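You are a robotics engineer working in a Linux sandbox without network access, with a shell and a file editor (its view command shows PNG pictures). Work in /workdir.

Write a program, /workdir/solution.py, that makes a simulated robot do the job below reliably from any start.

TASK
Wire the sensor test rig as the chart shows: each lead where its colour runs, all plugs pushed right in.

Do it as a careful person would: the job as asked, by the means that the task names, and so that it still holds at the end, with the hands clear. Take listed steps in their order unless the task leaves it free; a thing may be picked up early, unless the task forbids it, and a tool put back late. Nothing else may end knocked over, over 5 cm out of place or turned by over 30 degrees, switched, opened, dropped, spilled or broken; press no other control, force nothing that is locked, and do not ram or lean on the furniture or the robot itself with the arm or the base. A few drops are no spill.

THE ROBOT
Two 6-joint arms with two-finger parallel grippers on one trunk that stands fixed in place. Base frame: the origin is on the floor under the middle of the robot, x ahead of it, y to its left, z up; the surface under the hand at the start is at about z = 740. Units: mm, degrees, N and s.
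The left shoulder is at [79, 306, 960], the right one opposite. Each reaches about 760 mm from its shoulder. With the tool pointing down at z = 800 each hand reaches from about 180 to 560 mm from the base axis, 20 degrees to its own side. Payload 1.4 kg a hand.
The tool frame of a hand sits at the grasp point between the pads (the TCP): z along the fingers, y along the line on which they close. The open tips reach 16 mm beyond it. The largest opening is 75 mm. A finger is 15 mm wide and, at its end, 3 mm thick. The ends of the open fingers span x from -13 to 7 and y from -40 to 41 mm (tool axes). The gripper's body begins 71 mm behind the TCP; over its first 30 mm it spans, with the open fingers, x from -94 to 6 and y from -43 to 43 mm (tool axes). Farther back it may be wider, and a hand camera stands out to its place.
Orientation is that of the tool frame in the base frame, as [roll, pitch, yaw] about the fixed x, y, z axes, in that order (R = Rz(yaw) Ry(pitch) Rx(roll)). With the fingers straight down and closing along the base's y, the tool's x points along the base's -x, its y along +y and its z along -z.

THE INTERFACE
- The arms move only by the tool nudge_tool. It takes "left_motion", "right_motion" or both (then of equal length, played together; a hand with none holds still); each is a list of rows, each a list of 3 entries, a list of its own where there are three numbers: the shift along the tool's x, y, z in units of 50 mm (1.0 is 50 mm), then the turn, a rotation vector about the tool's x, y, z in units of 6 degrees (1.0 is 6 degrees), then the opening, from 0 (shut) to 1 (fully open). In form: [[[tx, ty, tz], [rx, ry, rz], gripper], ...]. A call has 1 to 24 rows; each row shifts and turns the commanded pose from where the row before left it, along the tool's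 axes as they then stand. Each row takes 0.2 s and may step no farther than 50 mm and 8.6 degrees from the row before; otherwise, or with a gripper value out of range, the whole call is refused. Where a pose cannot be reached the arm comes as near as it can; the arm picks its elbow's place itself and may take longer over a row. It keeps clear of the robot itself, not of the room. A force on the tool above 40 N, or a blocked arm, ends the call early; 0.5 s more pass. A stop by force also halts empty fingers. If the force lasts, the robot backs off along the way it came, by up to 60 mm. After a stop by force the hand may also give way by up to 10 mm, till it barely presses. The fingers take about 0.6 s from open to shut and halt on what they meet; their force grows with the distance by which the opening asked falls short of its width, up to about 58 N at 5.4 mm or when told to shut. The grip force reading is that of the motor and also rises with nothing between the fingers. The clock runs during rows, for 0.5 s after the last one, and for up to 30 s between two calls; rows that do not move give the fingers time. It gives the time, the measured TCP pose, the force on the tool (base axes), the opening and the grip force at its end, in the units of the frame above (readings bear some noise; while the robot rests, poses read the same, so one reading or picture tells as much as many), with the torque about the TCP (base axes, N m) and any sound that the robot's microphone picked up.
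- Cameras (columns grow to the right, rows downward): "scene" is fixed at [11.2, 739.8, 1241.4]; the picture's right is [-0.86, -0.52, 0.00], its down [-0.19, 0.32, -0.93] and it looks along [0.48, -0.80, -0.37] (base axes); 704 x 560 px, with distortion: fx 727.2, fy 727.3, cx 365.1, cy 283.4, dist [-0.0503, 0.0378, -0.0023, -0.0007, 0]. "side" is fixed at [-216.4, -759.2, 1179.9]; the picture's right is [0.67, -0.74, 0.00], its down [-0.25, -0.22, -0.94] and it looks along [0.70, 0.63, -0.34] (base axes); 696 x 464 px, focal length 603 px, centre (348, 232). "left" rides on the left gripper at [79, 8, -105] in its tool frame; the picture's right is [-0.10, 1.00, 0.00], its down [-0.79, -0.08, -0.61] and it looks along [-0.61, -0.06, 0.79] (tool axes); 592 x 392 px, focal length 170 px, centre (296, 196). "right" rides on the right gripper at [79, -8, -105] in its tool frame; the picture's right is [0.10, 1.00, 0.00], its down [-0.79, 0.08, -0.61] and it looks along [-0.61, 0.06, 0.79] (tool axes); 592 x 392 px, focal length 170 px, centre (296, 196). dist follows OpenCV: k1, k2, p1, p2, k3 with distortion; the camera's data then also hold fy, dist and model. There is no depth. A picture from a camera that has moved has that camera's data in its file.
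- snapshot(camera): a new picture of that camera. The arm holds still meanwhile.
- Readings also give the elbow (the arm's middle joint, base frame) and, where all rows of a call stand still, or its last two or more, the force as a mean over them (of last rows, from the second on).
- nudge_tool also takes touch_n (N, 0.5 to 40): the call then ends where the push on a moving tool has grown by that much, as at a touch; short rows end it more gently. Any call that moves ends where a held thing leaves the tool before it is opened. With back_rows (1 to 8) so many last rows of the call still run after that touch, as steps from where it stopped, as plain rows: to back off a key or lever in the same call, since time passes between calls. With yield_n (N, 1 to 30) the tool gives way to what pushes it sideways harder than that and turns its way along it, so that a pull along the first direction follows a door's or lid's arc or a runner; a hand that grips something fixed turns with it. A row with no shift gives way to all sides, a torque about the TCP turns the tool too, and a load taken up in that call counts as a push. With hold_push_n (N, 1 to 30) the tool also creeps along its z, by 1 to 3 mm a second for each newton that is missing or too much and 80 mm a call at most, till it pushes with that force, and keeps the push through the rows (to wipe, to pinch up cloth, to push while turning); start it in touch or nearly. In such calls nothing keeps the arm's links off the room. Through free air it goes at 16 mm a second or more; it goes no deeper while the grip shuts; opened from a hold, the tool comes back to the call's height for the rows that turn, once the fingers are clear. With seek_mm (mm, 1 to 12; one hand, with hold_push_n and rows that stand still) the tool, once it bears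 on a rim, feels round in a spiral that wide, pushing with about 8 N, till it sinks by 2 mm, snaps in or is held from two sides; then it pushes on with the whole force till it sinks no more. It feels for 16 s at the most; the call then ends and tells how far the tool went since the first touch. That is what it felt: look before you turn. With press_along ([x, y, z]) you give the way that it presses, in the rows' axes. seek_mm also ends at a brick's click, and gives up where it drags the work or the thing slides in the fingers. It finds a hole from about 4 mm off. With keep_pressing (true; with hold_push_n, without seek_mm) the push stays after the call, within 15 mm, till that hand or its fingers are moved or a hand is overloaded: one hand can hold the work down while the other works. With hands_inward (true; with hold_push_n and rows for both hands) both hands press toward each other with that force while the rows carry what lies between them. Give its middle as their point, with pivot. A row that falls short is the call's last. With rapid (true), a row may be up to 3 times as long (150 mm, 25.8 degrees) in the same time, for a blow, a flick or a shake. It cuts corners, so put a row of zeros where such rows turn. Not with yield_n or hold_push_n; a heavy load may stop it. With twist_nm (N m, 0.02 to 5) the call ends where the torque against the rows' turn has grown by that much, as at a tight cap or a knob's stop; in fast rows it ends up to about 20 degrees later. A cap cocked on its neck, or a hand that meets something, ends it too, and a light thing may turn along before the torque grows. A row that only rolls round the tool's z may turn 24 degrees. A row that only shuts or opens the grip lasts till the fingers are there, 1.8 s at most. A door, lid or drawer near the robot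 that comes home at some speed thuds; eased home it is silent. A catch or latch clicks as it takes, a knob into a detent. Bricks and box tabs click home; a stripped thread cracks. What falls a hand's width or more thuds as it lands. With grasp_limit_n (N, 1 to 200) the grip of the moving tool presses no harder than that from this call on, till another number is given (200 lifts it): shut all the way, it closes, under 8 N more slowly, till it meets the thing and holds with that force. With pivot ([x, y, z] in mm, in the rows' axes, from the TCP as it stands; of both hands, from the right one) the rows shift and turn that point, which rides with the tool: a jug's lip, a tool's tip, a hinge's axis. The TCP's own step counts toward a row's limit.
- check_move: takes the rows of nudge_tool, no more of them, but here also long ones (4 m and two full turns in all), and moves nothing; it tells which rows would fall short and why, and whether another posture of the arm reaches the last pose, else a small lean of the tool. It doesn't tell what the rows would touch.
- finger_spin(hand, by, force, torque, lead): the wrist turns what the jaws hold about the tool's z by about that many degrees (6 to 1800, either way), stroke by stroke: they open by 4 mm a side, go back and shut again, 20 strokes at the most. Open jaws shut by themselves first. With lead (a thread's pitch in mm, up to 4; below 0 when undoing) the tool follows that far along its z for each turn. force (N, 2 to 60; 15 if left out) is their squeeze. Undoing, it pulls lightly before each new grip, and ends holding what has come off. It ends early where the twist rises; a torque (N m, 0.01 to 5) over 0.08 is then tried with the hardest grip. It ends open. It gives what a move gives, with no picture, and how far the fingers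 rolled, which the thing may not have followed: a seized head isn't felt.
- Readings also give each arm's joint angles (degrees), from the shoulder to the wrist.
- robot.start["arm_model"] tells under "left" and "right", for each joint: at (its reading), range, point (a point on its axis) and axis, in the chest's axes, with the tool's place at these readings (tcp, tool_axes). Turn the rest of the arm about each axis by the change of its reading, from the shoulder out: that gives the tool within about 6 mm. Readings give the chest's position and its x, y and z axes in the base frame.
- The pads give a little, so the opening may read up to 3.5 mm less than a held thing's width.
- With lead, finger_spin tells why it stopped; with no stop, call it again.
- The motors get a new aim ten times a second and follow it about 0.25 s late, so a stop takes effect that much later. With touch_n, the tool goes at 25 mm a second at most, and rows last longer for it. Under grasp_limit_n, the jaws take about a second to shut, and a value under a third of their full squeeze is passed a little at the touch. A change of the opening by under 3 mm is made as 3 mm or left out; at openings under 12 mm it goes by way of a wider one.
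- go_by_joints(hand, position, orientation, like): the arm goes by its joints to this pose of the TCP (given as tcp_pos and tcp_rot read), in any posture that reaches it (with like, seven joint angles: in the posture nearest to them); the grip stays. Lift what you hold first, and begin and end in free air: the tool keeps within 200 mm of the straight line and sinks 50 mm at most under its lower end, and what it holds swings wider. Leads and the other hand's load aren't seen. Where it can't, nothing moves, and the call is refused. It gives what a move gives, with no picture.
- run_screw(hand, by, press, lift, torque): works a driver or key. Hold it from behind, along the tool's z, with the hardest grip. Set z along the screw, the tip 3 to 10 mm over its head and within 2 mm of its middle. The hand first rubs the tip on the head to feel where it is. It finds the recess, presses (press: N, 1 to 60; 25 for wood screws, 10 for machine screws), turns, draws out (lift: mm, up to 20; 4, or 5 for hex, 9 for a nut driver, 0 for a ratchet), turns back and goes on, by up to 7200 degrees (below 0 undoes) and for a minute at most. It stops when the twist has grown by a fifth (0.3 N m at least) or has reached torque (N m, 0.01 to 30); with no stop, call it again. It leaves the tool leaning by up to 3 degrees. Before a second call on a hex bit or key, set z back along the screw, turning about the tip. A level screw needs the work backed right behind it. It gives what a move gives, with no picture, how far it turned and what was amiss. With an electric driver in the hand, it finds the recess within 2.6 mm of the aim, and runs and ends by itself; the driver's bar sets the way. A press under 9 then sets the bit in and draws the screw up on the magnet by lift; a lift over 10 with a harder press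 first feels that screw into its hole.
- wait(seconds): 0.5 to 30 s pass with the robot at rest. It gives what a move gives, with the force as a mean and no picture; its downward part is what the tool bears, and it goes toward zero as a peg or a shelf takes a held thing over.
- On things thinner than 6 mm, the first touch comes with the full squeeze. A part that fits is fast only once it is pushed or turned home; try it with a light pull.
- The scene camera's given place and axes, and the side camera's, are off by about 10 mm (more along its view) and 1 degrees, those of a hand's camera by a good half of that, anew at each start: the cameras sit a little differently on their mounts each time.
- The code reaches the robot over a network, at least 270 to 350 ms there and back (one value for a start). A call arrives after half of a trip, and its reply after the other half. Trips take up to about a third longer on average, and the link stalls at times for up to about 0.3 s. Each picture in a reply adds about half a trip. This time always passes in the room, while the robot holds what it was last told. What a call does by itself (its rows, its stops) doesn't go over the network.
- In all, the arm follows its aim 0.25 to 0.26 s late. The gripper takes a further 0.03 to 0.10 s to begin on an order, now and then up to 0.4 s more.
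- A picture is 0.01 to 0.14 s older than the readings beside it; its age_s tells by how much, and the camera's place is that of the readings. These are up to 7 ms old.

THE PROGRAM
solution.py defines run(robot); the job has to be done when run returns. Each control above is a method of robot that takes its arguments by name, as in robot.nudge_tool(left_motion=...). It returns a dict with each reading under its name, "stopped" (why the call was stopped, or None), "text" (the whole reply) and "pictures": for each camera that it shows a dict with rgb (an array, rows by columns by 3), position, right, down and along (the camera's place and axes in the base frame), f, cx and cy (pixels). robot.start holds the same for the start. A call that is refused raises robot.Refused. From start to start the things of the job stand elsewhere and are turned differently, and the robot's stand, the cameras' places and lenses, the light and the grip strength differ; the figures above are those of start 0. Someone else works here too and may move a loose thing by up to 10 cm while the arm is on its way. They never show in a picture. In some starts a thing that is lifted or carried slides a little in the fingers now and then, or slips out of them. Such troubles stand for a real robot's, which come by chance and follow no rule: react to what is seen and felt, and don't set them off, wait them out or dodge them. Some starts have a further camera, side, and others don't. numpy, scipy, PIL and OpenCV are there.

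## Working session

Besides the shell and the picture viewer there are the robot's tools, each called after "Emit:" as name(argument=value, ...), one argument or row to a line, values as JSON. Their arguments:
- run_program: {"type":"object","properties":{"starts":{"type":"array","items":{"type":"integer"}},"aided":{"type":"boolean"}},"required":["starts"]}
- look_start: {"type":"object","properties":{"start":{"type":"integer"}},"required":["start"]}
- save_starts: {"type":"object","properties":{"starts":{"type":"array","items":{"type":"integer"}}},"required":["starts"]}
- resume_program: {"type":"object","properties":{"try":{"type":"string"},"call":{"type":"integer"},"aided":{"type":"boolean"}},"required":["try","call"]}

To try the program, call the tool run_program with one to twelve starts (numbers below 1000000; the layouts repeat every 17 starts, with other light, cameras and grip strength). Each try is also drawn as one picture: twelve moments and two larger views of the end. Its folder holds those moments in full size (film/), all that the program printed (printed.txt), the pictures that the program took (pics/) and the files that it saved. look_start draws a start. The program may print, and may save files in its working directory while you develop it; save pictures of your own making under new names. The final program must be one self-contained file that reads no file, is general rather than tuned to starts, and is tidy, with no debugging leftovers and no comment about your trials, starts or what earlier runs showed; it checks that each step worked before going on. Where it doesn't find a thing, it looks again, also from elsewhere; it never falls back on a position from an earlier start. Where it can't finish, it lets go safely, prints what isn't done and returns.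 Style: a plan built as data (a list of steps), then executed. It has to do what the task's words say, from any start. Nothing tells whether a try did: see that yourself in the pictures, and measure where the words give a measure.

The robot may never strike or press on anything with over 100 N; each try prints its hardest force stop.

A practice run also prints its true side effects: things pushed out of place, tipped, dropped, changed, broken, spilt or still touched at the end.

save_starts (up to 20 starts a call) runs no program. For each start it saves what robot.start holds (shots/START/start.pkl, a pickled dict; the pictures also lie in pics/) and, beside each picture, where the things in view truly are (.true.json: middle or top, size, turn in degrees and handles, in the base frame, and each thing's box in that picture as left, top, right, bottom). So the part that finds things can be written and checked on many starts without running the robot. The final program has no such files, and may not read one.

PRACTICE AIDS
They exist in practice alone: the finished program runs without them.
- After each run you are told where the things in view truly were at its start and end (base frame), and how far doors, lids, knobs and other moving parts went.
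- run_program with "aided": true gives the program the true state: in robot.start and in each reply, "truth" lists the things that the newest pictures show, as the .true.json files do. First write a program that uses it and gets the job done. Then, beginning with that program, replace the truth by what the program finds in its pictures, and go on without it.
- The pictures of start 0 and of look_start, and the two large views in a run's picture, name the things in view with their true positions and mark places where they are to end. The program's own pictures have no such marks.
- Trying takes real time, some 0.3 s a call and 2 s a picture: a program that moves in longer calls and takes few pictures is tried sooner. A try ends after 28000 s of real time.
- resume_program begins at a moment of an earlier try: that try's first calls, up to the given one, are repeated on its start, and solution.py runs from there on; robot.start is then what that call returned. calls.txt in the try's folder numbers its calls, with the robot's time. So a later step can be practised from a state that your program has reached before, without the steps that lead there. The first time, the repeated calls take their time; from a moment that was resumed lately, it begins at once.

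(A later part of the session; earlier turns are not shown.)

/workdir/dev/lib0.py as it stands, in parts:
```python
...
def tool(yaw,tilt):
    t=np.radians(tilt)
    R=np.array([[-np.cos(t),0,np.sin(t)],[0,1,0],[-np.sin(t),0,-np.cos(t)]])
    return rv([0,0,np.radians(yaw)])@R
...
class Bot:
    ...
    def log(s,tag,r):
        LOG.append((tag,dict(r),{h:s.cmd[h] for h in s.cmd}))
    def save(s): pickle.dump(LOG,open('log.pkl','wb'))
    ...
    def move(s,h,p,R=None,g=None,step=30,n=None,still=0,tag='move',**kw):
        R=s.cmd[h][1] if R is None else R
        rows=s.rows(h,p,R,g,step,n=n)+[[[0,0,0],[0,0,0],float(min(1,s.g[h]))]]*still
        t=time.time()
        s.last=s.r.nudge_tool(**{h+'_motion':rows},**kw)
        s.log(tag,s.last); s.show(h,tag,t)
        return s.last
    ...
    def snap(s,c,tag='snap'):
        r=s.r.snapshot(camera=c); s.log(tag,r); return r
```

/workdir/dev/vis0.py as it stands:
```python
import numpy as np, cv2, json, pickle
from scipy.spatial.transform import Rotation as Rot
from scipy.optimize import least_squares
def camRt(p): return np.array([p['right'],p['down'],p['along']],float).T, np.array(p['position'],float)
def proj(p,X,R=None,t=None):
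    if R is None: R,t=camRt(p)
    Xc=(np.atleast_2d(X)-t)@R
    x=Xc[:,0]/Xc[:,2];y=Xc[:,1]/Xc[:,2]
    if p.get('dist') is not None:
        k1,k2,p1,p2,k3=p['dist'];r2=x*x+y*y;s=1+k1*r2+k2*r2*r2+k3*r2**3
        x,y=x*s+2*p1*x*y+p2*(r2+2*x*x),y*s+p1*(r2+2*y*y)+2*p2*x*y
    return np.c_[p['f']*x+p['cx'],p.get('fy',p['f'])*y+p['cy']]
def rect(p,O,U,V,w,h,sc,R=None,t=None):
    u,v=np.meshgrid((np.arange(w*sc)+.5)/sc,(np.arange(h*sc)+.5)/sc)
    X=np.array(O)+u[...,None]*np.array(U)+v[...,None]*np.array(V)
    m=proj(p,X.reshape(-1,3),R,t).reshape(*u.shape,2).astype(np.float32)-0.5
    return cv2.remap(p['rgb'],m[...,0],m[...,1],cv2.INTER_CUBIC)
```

View /workdir/pics/z.png

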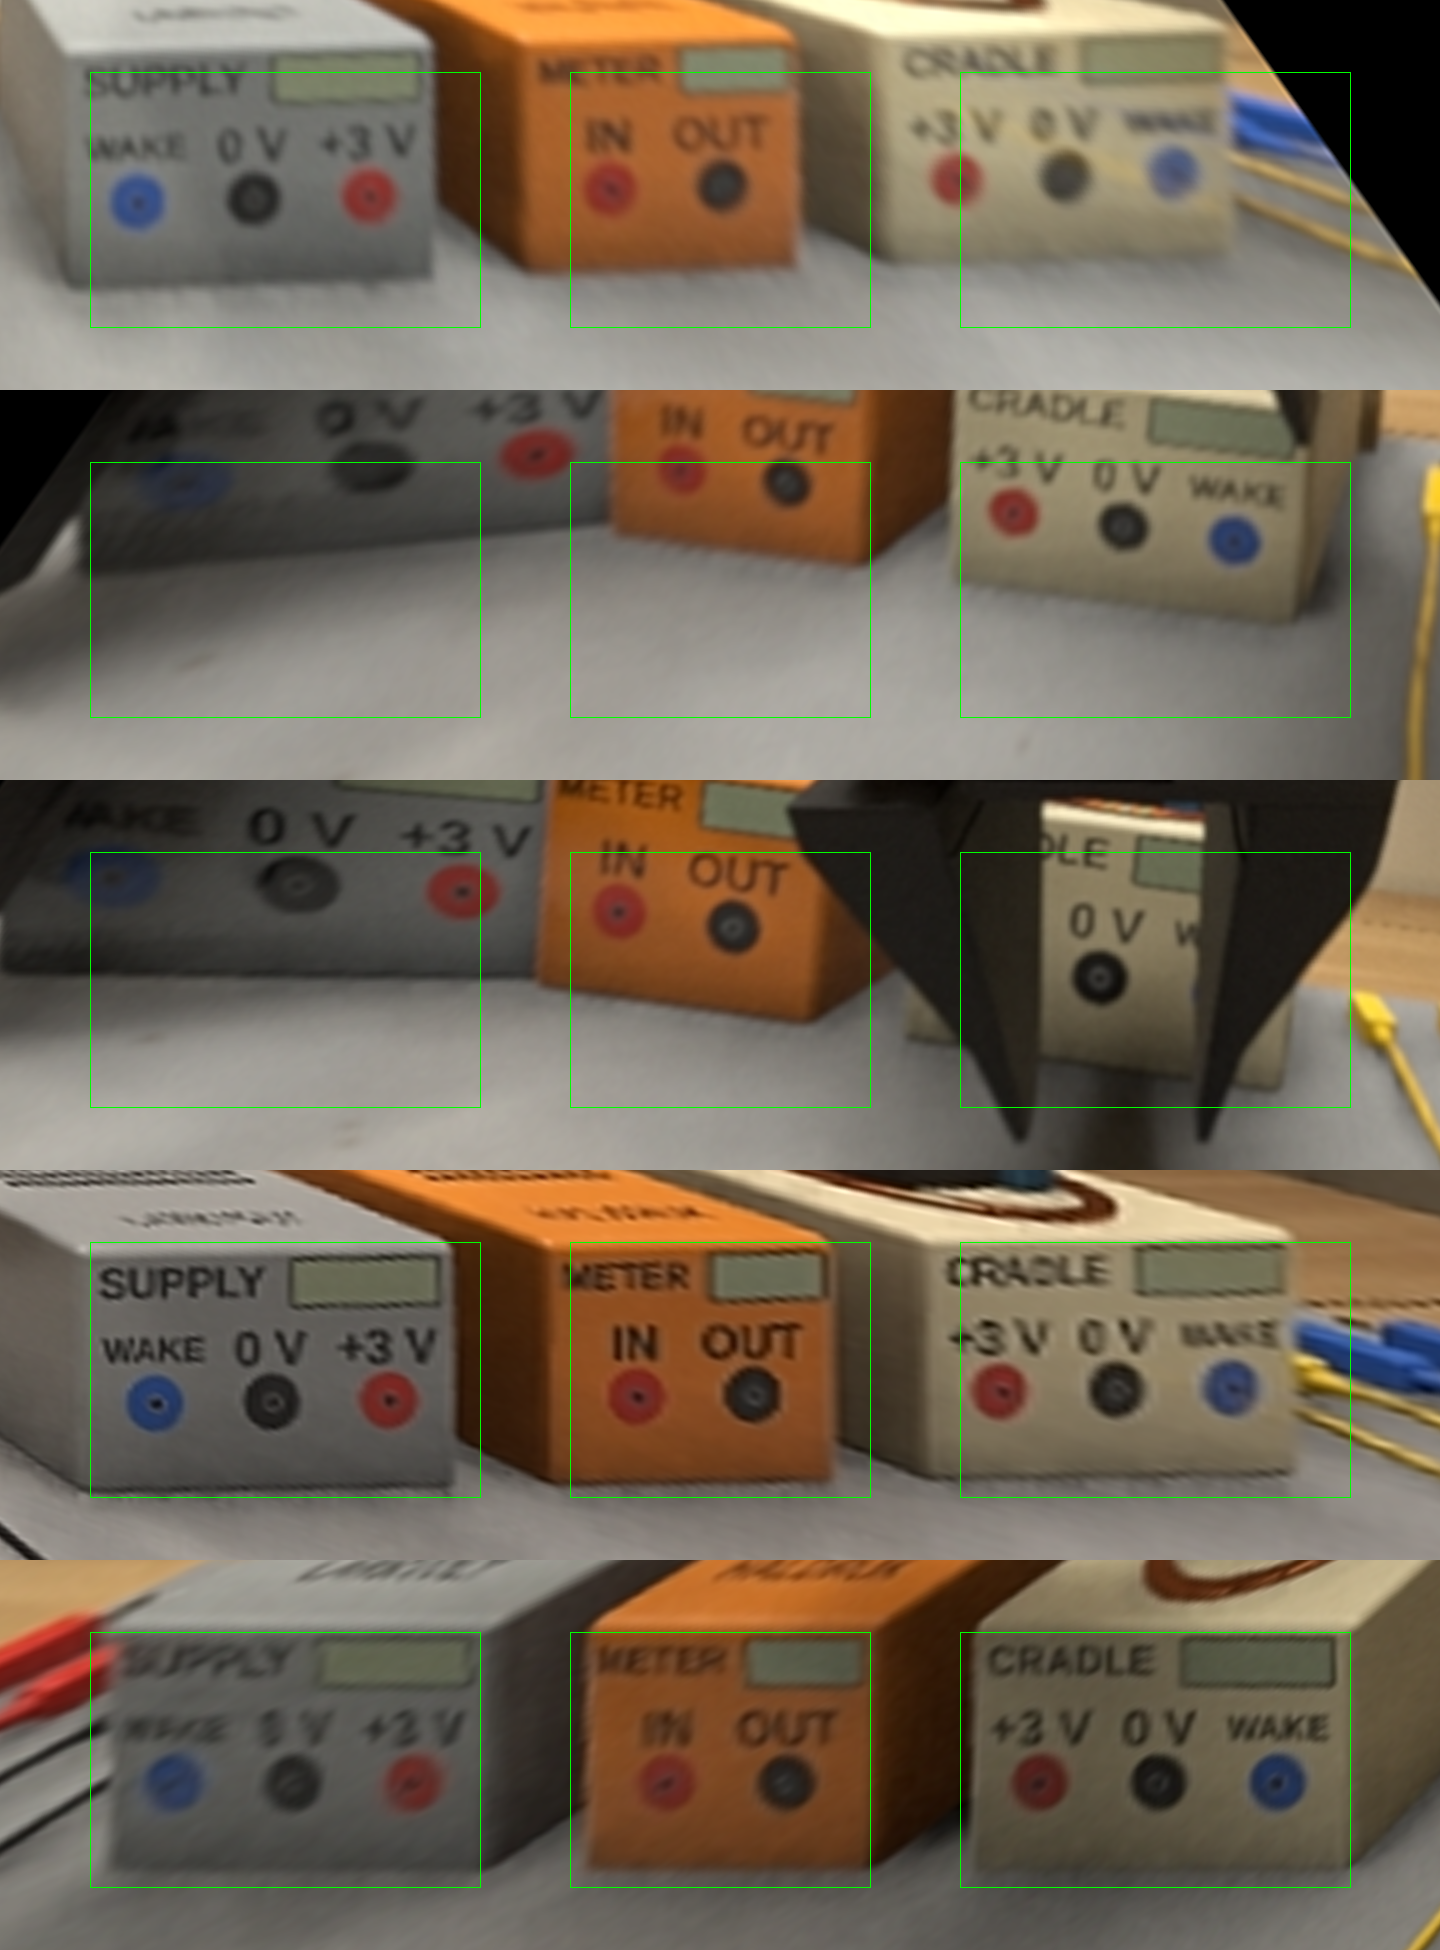

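```bash
cd /workdir; cat dev/lib0.py > solution.py; cat >> solution.py <<'E'
def run(robot):
    b=Bot(robot)
    T=[t for t in robot.start['truth'] if t['name'].endswith('plug')]
    c=np.mean([t['centre'] for t in T],0); xm,ym=c[0]-17,c[1]
    print(len(T),xm,ym)
    rng=np.random.default_rng(int(abs(xm*7+ym)))
    park={'left':[300,380,980],'right':[300,-380,980]}
    for h in park: b.move(h,park[h],tool(0,25),0.4)
    for h,sg in (('left',1),('right',-1)):
        ys=[335,255,200,145,105,20,-20,-105]
        for y in ys:
            Y=ym+sg*y
            if sg*Y<-80: continue
            if y>240:
                b.move(h,[xm-100,Y,900],tool(0,30)); b.snap(h)
                yy=ym+sg*max(y,290)
                b.move(h,[xm-100,yy,840],tool(0,30))
                b.move(h,[xm-10,yy,815],tool(rng.uniform(-10,10),30)); b.snap(h)
                b.move(h,[xm-120,yy,840],tool(0,30)); b.snap(h)
            else:
                b.move(h,[xm-130,Y,rng.uniform(850,900)],tool(rng.uniform(-25,25),rng.uniform(15,35))); b.snap(h)
                b.move(h,[xm-115,Y,825],tool(0,30)); b.snap(h)
                b.move(h,[xm-115,Y,800],tool(0,30)); b.snap(h)
                b.move(h,[xm-125,Y,825],tool(0,30)); b.snap(h)
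        b.move(h,[xm-150,b.cmd[h][0][1],960])
        b.move(h,park[h],tool(0,25)); b.snap(h)
    b.save()
E
```

```text
(no output)
```

Emit:
run_program(
  starts=[2,4,16],
  aided=true,
)

```text
start 2: the program ran to its end; ended at 117 s after 116 calls; force stops 0; side effects: none; picture: runs/003_start2/film.png
truly, at the start (base frame, mm): red test lead middle [332.0, 345.0, 754.0]; red test plug middle [477.0, 365.0, 757.0], turned 90.0 degrees; red test plug middle [477.0, 325.0, 757.0], turned 90.0 degrees; black test lead middle [332.0, 265.0, 754.0]; black test plug middle [477.0, 285.0, 757.0], turned 90.0 degrees; black test plug middle [477.0, 245.0, 757.0], turned 90.0 degrees; yellow test lead middle [333.0, -285.0, 754.0]; yellow test plug middle [478.0, -265.0, 757.0], turned 90.0 degrees; yellow test plug middle [478.0, -305.0, 757.0], turned 90.0 degrees; blue test lead middle [332.0, -365.0, 754.0]; blue test plug middle [478.0, -345.0, 757.0], turned 90.0 degrees; blue test plug middle [478.0, -385.0, 757.0], turned 90.0 degrees; sensor cradle middle [460.0, -155.0, 800.0], turned -90.0 degrees; current meter middle [460.0, -10.0, 793.0], turned -90.0 degrees; grey parts board middle [365.0, -10.0, 768.0], turned -90.0 degrees; bench supply middle [460.0, 135.0, 793.0], turned -90.0 degrees
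truly, at the end (base frame, mm): red test lead middle [332.0, 345.0, 754.0]; red test plug middle [477.0, 365.0, 757.0], turned 90.0 degrees; red test plug middle [477.0, 325.0, 757.0], turned 90.0 degrees; black test lead middle [332.0, 265.0, 754.0]; black test plug middle [477.0, 285.0, 757.0], turned 90.0 degrees; black test plug middle [477.0, 245.0, 757.0], turned 90.0 degrees; yellow test lead middle [333.0, -285.0, 754.0]; yellow test plug middle [478.0, -265.0, 757.0], turned 90.0 degrees; yellow test plug middle [478.0, -305.0, 757.0], turned 90.0 degrees; blue test lead middle [332.0, -365.0, 754.0]; blue test plug middle [478.0, -345.0, 757.0], turned 90.0 degrees; blue test plug middle [478.0, -385.0, 757.0], turned 90.0 degrees; sensor cradle middle [460.0, -155.0, 800.0], turned -90.0 degrees; bench supply middle [460.0, 135.0, 793.0], turned -90.0 degrees; grey parts board middle [365.0, -10.0, 768.0], turned -90.0 degrees; current meter middle [460.0, -10.0, 793.0], turned -90.0 degrees
 80.6 cmd [ 345.5 -210.   800. ] err [3.2 1.2 2.9] [ 0.7 -0.3 -0.1] F [2.7, 0.3, 0.3] w 30.3 0.1 None [] rt 1.3
move right t 82.1 cmd [ 335.5 -210.   825. ] err [3.3 1.9 0.3] [ 0.6 -0.2  0.2] F [3.5, 1.3, -1.3] w 30.3 0.0 None [] rt 1.1
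move right t 84.0 cmd [ 330.5 -155.   883.5] err [-2.9 -3.4 -5.9] [-0.1  0.6  0.1] F [3.5, 1.5, -2.6] w 30.3 0.0 None [] rt 1.4
move right t 85.9 cmd [ 345.5 -155.   825. ] err [2.5 2.1 3. ] [ 0.3 -0.3  0.5] F [-2.3, 0.3, 2.6] w 30.3 0.0 None [] rt 1.7
move right t 87.5 cmd [ 345.5 -155.   800. ] err [1.  1.8 1.1] [ 0.3 -0.2  0.5] F [0.5, 0.2, 2.3] w 30.3 0.0 None [] rt 1.3
move right t 89.1 cmd [ 335.5 -155.   825. ] err [ 0.4  0.5 -3.1] [-0.   0.4  0.3] F [3.2, -0.4, -2.6] w 30.3 0.0 None [] rt 1.0
move right t 91.0 cmd [ 330.5 -115.   865.9] err [-1.4 -3.8  1.8] [ 0.  -0.3  0. ] F [-5.9, -5.3, -0.7] w 30.3 0.0 None [] rt 1.5
move right t 92.9 cmd [ 345.5 -115.   825. ] err [1.2 1.2 6.9] [ 0.9 -0.3 -0.2] F [-0.3, 0.4, 2.0] w 30.3 0.1 None [] rt 1.3
move right t 94.4 cmd [ 345.5 -115.   800. ] err [1.7 3.1 4.3] [ 1.  -0.2 -0.1] F [0.2, 1.5, 2.8] w 30.3 0.1 None [] rt 1.0
move right t 95.9 cmd [ 335.5 -115.   825. ] err [ 0.1  2.3 -0.5] [0.6 0.3 0.2] F [4.0, 1.5, -1.9] w 30.3 0.0 None [] rt 1.1
move right t 98.2 cmd [330.5 -30.  863.7] err [ 0.  -3.2  3.2] [-0.1 -0.5 -0.2] F [-5.6, -7.1, -1.1] w 30.3 0.0 None [] rt 1.9
move right t 100.4 cmd [345.5 -30.  825. ] err [-0.8  0.5  0. ] [ 0.2  0.8 -0.4] F [1.9, 1.8, -0.6] w 30.3 0.1 None [] rt 1.7
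move right t 101.9 cmd [345.5 -30.  800. ] err [2.3 2.2 7.1] [ 1.  -0.  -0.2] F [0.3, 0.7, 1.8] w 30.3 0.1 None [] rt 1.1
move right t 103.4 cmd [335.5 -30.  825. ] err [ 0.  -2.2 -4.7] [-0.5  1.2  0.1] F [2.7, 1.7, -1.3] w 30.3 0.1 None [] rt 1.0
move right t 105.4 cmd [330.5  10.  890.6] err [ 0.5 -4.7 -7.4] [-0.8  0.4 -0.7] F [-1.8, -5.2, -1.7] w 30.3 0.0 None [] rt 1.4
move right t 107.3 cmd [345.5  10.  825. ] err [-2.5  0.8  4. ] [0.6 0.3 0.7] F [-1.9, -5.3, 1.5] w 30.3 0.2 None [] rt 1.9
move right t 108.9 cmd [345.5  10.  800. ] err [0.2 5.1 7. ] [0.9 0.1 0.6] F [1.3, 2.4, 1.4] w 30.3 0.1 None [] rt 0.8
move right t 110.4 cmd [335.5  10.  825. ] err [ 1.8  0.5 -4. ] [-0.1  0.8  0.2] F [3.2, 4.7, -2.0] w 30.3 0.0 None [] rt 1.1
move right t 112.7 cmd [310.5  10.  960. ] err [-0.9 -1.4 -7.2] [-0.7  1.3  0.2] F [-0.6, -1.6, -3.4] w 30.3 0.0 None [] rt 1.8
move right t 116.4 cmd [ 300. -380.  980.] err [-2.8 -1.4 -1.1] [-0.5 -0.  -0.1] F [-1.8, 2.3, -2.6] w 30.3 0.0 None [] rt 3.7

start 4: the program ran to its end; ended at 124 s after 116 calls; force stops 0; side effects: none; picture: runs/003_start4/film.png
truly, at the start (base frame, mm): red test lead middle [333.0, 262.0, 754.0]; red test plug middle [478.0, 282.0, 757.0], turned 90.0 degrees; red test plug middle [478.0, 242.0, 757.0], turned 90.0 degrees; black test lead middle [333.0, 182.0, 754.0]; black test plug middle [478.0, 202.0, 757.0], turned 90.0 degrees; black test plug middle [478.0, 162.0, 757.0], turned 90.0 degrees; yellow test lead middle [334.0, -368.0, 754.0]; yellow test plug middle [479.0, -348.0, 757.0], turned 90.0 degrees; yellow test plug middle [479.0, -388.0, 757.0], turned 90.0 degrees; blue test lead middle [334.0, -448.0, 754.0]; blue test plug middle [479.0, -428.0,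 757.0], turned 90.0 degrees; blue test plug middle [479.0, -468.0, 757.0], turned 90.0 degrees; sensor cradle middle [462.0, -238.0, 800.0], turned -90.0 degrees; grey parts board middle [366.0, -93.0, 768.0], turned -90.0 degrees; current meter middle [461.0, -93.0, 793.0], turned -90.0 degrees; bench supply middle [461.0, 52.0, 793.0], turned -90.0 degrees
truly, at the end (base frame, mm): red test lead middle [333.0, 262.0, 754.0]; red test plug middle [478.0, 282.0, 757.0], turned 90.0 degrees; red test plug middle [478.0, 242.0, 757.0], turned 90.0 degrees; black test lead middle [333.0, 182.0, 754.0]; black test plug middle [478.0, 202.0, 757.0], turned 90.0 degrees; black test plug middle [478.0, 162.0, 757.0], turned 90.0 degrees; yellow test lead middle [334.0, -368.0, 754.0]; yellow test plug middle [479.0, -348.0, 757.0], turned 90.0 degrees; yellow test plug middle [479.0, -388.0, 757.0], turned 90.0 degrees; blue test lead middle [334.0, -448.0, 754.0]; blue test plug middle [479.0, -428.0, 757.0], turned 90.0 degrees; blue test plug middle [479.0, -468.0, 757.0], turned 90.0 degrees; sensor cradle middle [462.0, -238.0, 800.0], turned -90.0 degrees; grey parts board middle [366.0, -93.0, 768.0], turned -90.0 degrees; current meter middle [461.0, -93.0, 793.0], turned -90.0 degrees; bench supply middle [461.0, 52.0, 793.0], turned -90.0 degrees
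238.   800. ] err [ 1.2 -0.2  2.6] [-0.3 -0.5 -0.3] F [1.3, -0.5, 3.6] w 29.6 0.1 None [] rt 1.2
move right t 87.2 cmd [ 336.5 -238.   825. ] err [ 0.2 -2.1 -1.1] [-0.4 -0.  -0.1] F [1.1, -0.7, -2.0] w 29.6 0.1 None [] rt 1.1
move right t 89.1 cmd [ 331.5 -198.   857.7] err [-2.8 -1.4 -3.8] [-0.1  0.4  0.1] F [1.4, -1.6, -3.7] w 29.6 0.0 None [] rt 1.5
move right t 91.0 cmd [ 346.5 -198.   825. ] err [0.3 0.8 5.6] [ 0.2 -0.7 -0.1] F [0.8, 3.2, 3.6] w 29.6 0.1 None [] rt 1.5
move right t 92.6 cmd [ 346.5 -198.   800. ] err [1.1 0.6 4.6] [ 0.2 -0.7 -0.1] F [-1.1, 1.0, 1.1] w 29.6 0.0 None [] rt 1.1
move right t 94.2 cmd [ 336.5 -198.   825. ] err [ 2.5 -1.4 -0.5] [ 0.1 -0.5  0.2] F [2.7, 0.4, -2.1] w 29.6 0.0 None [] rt 1.0
move right t 96.7 cmd [ 331.5 -113.   897.1] err [-1.5 -1.3 -1.1] [0.2 0.  0.2] F [-2.6, -4.8, -2.4] w 29.6 0.1 None [] rt 1.5
move right t 99.0 cmd [ 346.5 -113.   825. ] err [ 2.1 -0.1  4.7] [ 0.5 -0.6 -0.6] F [0.1, 0.3, 2.5] w 29.6 0.0 None [] rt 1.6
move right t 100.5 cmd [ 346.5 -113.   800. ] err [ 1.4 -0.4  3.1] [ 0.4 -0.5 -0.5] F [-0.1, -0.4, 2.8] w 29.6 0.0 None [] rt 1.1
move right t 102.0 cmd [ 336.5 -113.   825. ] err [ 0.3 -0.6 -4.4] [-0.   0.3  0.1] F [0.8, 0.1, -4.6] w 29.6 0.1 None [] rt 1.0
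move right t 104.4 cmd [331.5 -73.  899.7] err [-0.2 -3.  -4.7] [-0.7  0.5 -0.7] F [0.1, -1.4, -2.8] w 29.6 0.1 None [] rt 2.3
move right t 106.8 cmd [346.5 -73.  825. ] err [-3.7 -2.4  1.6] [-0.1  0.6  0.3] F [-4.5, -5.6, 1.1] w 29.6 0.0 None [] rt 1.6
move right t 108.4 cmd [346.5 -73.  800. ] err [0.7 3.6 7.6] [ 0.7 -0.1  0.3] F [1.2, 1.1, 2.0] w 29.6 0.1 None [] rt 1.0
move right t 110.0 cmd [336.5 -73.  825. ] err [ 0.8  1.2 -1.8] [0.1 0.6 0.2] F [3.6, 2.3, -2.5] w 29.6 0.0 None [] rt 1.0
move right t 112.2 cmd [331.5  12.  883.7] err [-1.  -0.4  2.6] [0.5 0.1 0.4] F [-3.9, -8.2, -2.3] w 29.6 0.0 None [] rt 1.2
move right t 114.2 cmd [346.5  12.  825. ] err [1.3 3.4 6.7] [ 0.7 -0.5 -0.3] F [-2.2, -1.4, 3.1] w 29.6 0.1 None [] rt 1.0
move right t 115.7 cmd [346.5  12.  800. ] err [1.1 2.6 4.4] [ 0.5 -0.4 -0.3] F [-2.7, -1.8, 1.8] w 29.6 0.0 None [] rt 0.8
move right t 117.2 cmd [336.5  12.  825. ] err [ 3.  -2.3 -8.2] [-0.4  0.4 -0.1] F [4.8, 3.8, -3.3] w 29.6 0.0 None [] rt 1.1
move right t 119.6 cmd [311.5  12.  960. ] err [ -0.1  -1.7 -12.4] [-0.9  1.   0. ] F [0.4, -2.5, -4.7] w 29.6 0.1 None [] rt 1.4
move right t 123.2 cmd [ 300. -380.  980.] err [ 1.8  1.  -2.4] [-0.5 -0.2 -0.4] F [-3.7, 3.4, -3.8] w 29.6 0.0 None [] rt 3.1

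start 16: the program ran to its end; ended at 124 s after 124 calls; force stops 0; side effects: none; picture: runs/003_start16/film.png
truly, at the start (base frame, mm): red test lead middle [382.0, 295.0, 754.0]; red test plug middle [527.0, 315.0, 757.0], turned 90.0 degrees; red test plug middle [527.0, 275.0, 757.0], turned 90.0 degrees; black test lead middle [382.0, 215.0, 754.0]; black test plug middle [527.0, 235.0, 757.0], turned 90.0 degrees; black test plug middle [527.0, 195.0, 757.0], turned 90.0 degrees; yellow test lead middle [383.0, -335.0, 754.0]; yellow test plug middle [528.0, -315.0, 757.0], turned 90.0 degrees; yellow test plug middle [528.0, -355.0, 757.0], turned 90.0 degrees; blue test lead middle [382.0, -415.0, 754.0]; blue test plug middle [528.0, -395.0, 757.0], turned 90.0 degrees; blue test plug middle [528.0, -435.0, 757.0], turned 90.0 degrees; sensor cradle middle [510.0, -205.0, 800.0], turned -90.0 degrees; grey parts board middle [415.0, -60.0, 768.0], turned -90.0 degrees; current meter middle [510.0, -60.0, 793.0], turned -90.0 degrees; bench supply middle [510.0, 85.0, 793.0], turned -90.0 degrees
truly, at the end (base frame, mm): red test lead middle [382.0, 295.0, 754.0]; red test plug middle [527.0, 315.0, 757.0], turned 90.0 degrees; red test plug middle [527.0, 275.0, 757.0], turned 90.0 degrees; black test lead middle [382.0, 215.0, 754.0]; black test plug middle [527.0, 235.0, 757.0], turned 90.0 degrees; black test plug middle [527.0, 195.0, 757.0], turned 90.0 degrees; yellow test lead middle [383.0, -335.0, 754.0]; yellow test plug middle [528.0, -315.0, 757.0], turned 90.0 degrees; yellow test plug middle [528.0, -355.0, 757.0], turned 90.0 degrees; blue test lead middle [382.0, -415.0, 754.0]; blue test plug middle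 [528.0, -395.0, 757.0], turned 90.0 degrees; blue test plug middle [528.0, -435.0, 757.0], turned 90.0 degrees; sensor cradle middle [510.0, -205.0, 800.0], turned -90.0 degrees; bench supply middle [510.0, 85.0, 793.0], turned -90.0 degrees; grey parts board middle [415.0, -60.0, 768.0], turned -90.0 degrees; current meter middle [510.0, -60.0, 793.0], turned -90.0 degrees
7.8 cmd [ 395.5 -205.   800. ] err [2.6 2.4 5.4] [ 0.1 -0.8 -0.2] F [0.5, 0.7, 3.7] w 30.2 0.0 None [] rt 1.0
move right t 89.3 cmd [ 385.5 -205.   825. ] err [ 2.1  0.1 -2.7] [-0.1 -0.3 -0.1] F [3.2, 0.9, -2.4] w 30.2 0.1 None [] rt 1.1
move right t 91.4 cmd [ 380.5 -165.   853.3] err [-0.8 -1.7  0.8] [-0.1 -0.4  0.1] F [-5.2, -3.2, -0.9] w 30.2 0.2 None [] rt 1.7
move right t 93.4 cmd [ 395.5 -165.   825. ] err [ 0.2 -0.6 -2.5] [-0.1  0.8 -0.6] F [5.3, 3.2, -1.1] w 30.2 0.1 None [] rt 1.6
move right t 94.9 cmd [ 395.5 -165.   800. ] err [4.1 1.3 5.7] [ 0.6 -0.7 -0.6] F [-0.2, -0.5, 3.3] w 30.2 0.1 None [] rt 1.0
move right t 96.4 cmd [ 385.5 -165.   825. ] err [ 2.1 -0.6 -3.6] [ 0.2  0.1 -0.2] F [2.6, 1.0, -3.0] w 30.2 0.0 None [] rt 0.9
move right t 98.5 cmd [380.5 -80.  898.9] err [-2.6 -0.6  0.4] [ 0.4 -0.   0.2] F [-5.8, -5.5, -2.0] w 30.2 0.1 None [] rt 1.1
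move right t 100.4 cmd [395.5 -80.  825. ] err [2.3 0.9 6.3] [ 0.8 -0.6 -0.5] F [0.8, 1.1, 2.3] w 30.2 0.0 None [] rt 1.0
move right t 101.9 cmd [395.5 -80.  800. ] err [2.3 0.6 4.6] [ 0.7 -0.4 -0.5] F [0.6, -0.3, 1.8] w 30.2 0.1 None [] rt 0.9
move right t 103.6 cmd [385.5 -80.  825. ] err [ 2.6 -1.7 -4. ] [ 0.2  0.3 -0. ] F [3.4, 2.2, -1.4] w 30.2 0.1 None [] rt 1.1
move right t 105.3 cmd [380.5 -40.  861.1] err [ 0.1 -5.8 -2.8] [-0.3 -0.1 -0.7] F [-4.0, -1.9, -2.6] w 30.2 0.1 None [] rt 1.2
move right t 106.9 cmd [395.5 -40.  825. ] err [ 3.1 -0.3  8.1] [ 0.6 -0.2  0.4] F [0.6, -1.4, 2.5] w 30.2 0.2 None [] rt 1.1
move right t 108.4 cmd [395.5 -40.  800. ] err [2.9 0.6 6.9] [0.5 0.  0.4] F [1.3, -0.1, 3.2] w 30.2 0.0 None [] rt 0.9
move right t 110.0 cmd [385.5 -40.  825. ] err [ 3.6  0.4 -3.6] [0.1 0.6 0.4] F [3.0, 1.7, -2.6] w 30.2 0.0 None [] rt 1.5
move right t 112.2 cmd [380.5  45.  899.2] err [-0.9 -0.3  1.8] [0.4 0.2 0.5] F [-4.2, -10.6, -2.6] w 30.2 0.0 None [] rt 1.9
move right t 114.1 cmd [395.5  45.  825. ] err [1.7 4.1 8.2] [ 0.9 -1.  -0.5] F [0.4, 0.4, 2.9] w 30.2 0.1 None [] rt 1.5
move right t 115.6 cmd [395.5  45.  800. ] err [0.6 3.5 7.3] [ 0.6 -0.8 -0.3] F [-3.1, -2.7, 1.6] w 30.2 0.0 None [] rt 1.6
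move right t 117.0 cmd [385.5  45.  825. ] err [ 3.  -2.1 -9.5] [-0.7  0.3 -0.1] F [5.3, 5.2, -2.8] w 30.2 0.1 None [] rt 1.0
move right t 119.4 cmd [360.5  45.  960. ] err [ -1.1  -2.1 -11.5] [-1.1  0.9  0.3] F [0.8, -1.5, -3.8] w 30.2 0.1 None [] rt 1.8
move right t 123.2 cmd [ 300. -380.  980.] err [-2.1  1.  -1.8] [-0.2 -0.2 -0.4] F [-2.4, 2.4, -3.5] w 30.2 0.0 None [] rt 3.4
```

```bash
cd /workdir/dev; python3 - <<'E'
from vis0 import *
out=[]
for s in (2,4,16):
    L=pickle.load(open(f'../runs/003_start{s}/log.pkl','rb'))
    P=[(n,p) for tag,r,c in L for n,p in r.get('pictures',{}).items() if n in('left','right')]
    row=[]
    for k in (0,3,9,len(P)-8):
        n,p=P[k]
        im=p['rgb'][150:270,226:366]
        im=(255*(im/255.)**0.6).astype(np.uint8)
        row.append(cv2.resize(im,None,fx=3.5,fy=3.5,interpolation=cv2.INTER_CUBIC))
    out.append(np.hstack(row))
cv2.imwrite('../pics/z.png',np.vstack(out)[...,::-1])
E
```

```text
(no output)
```

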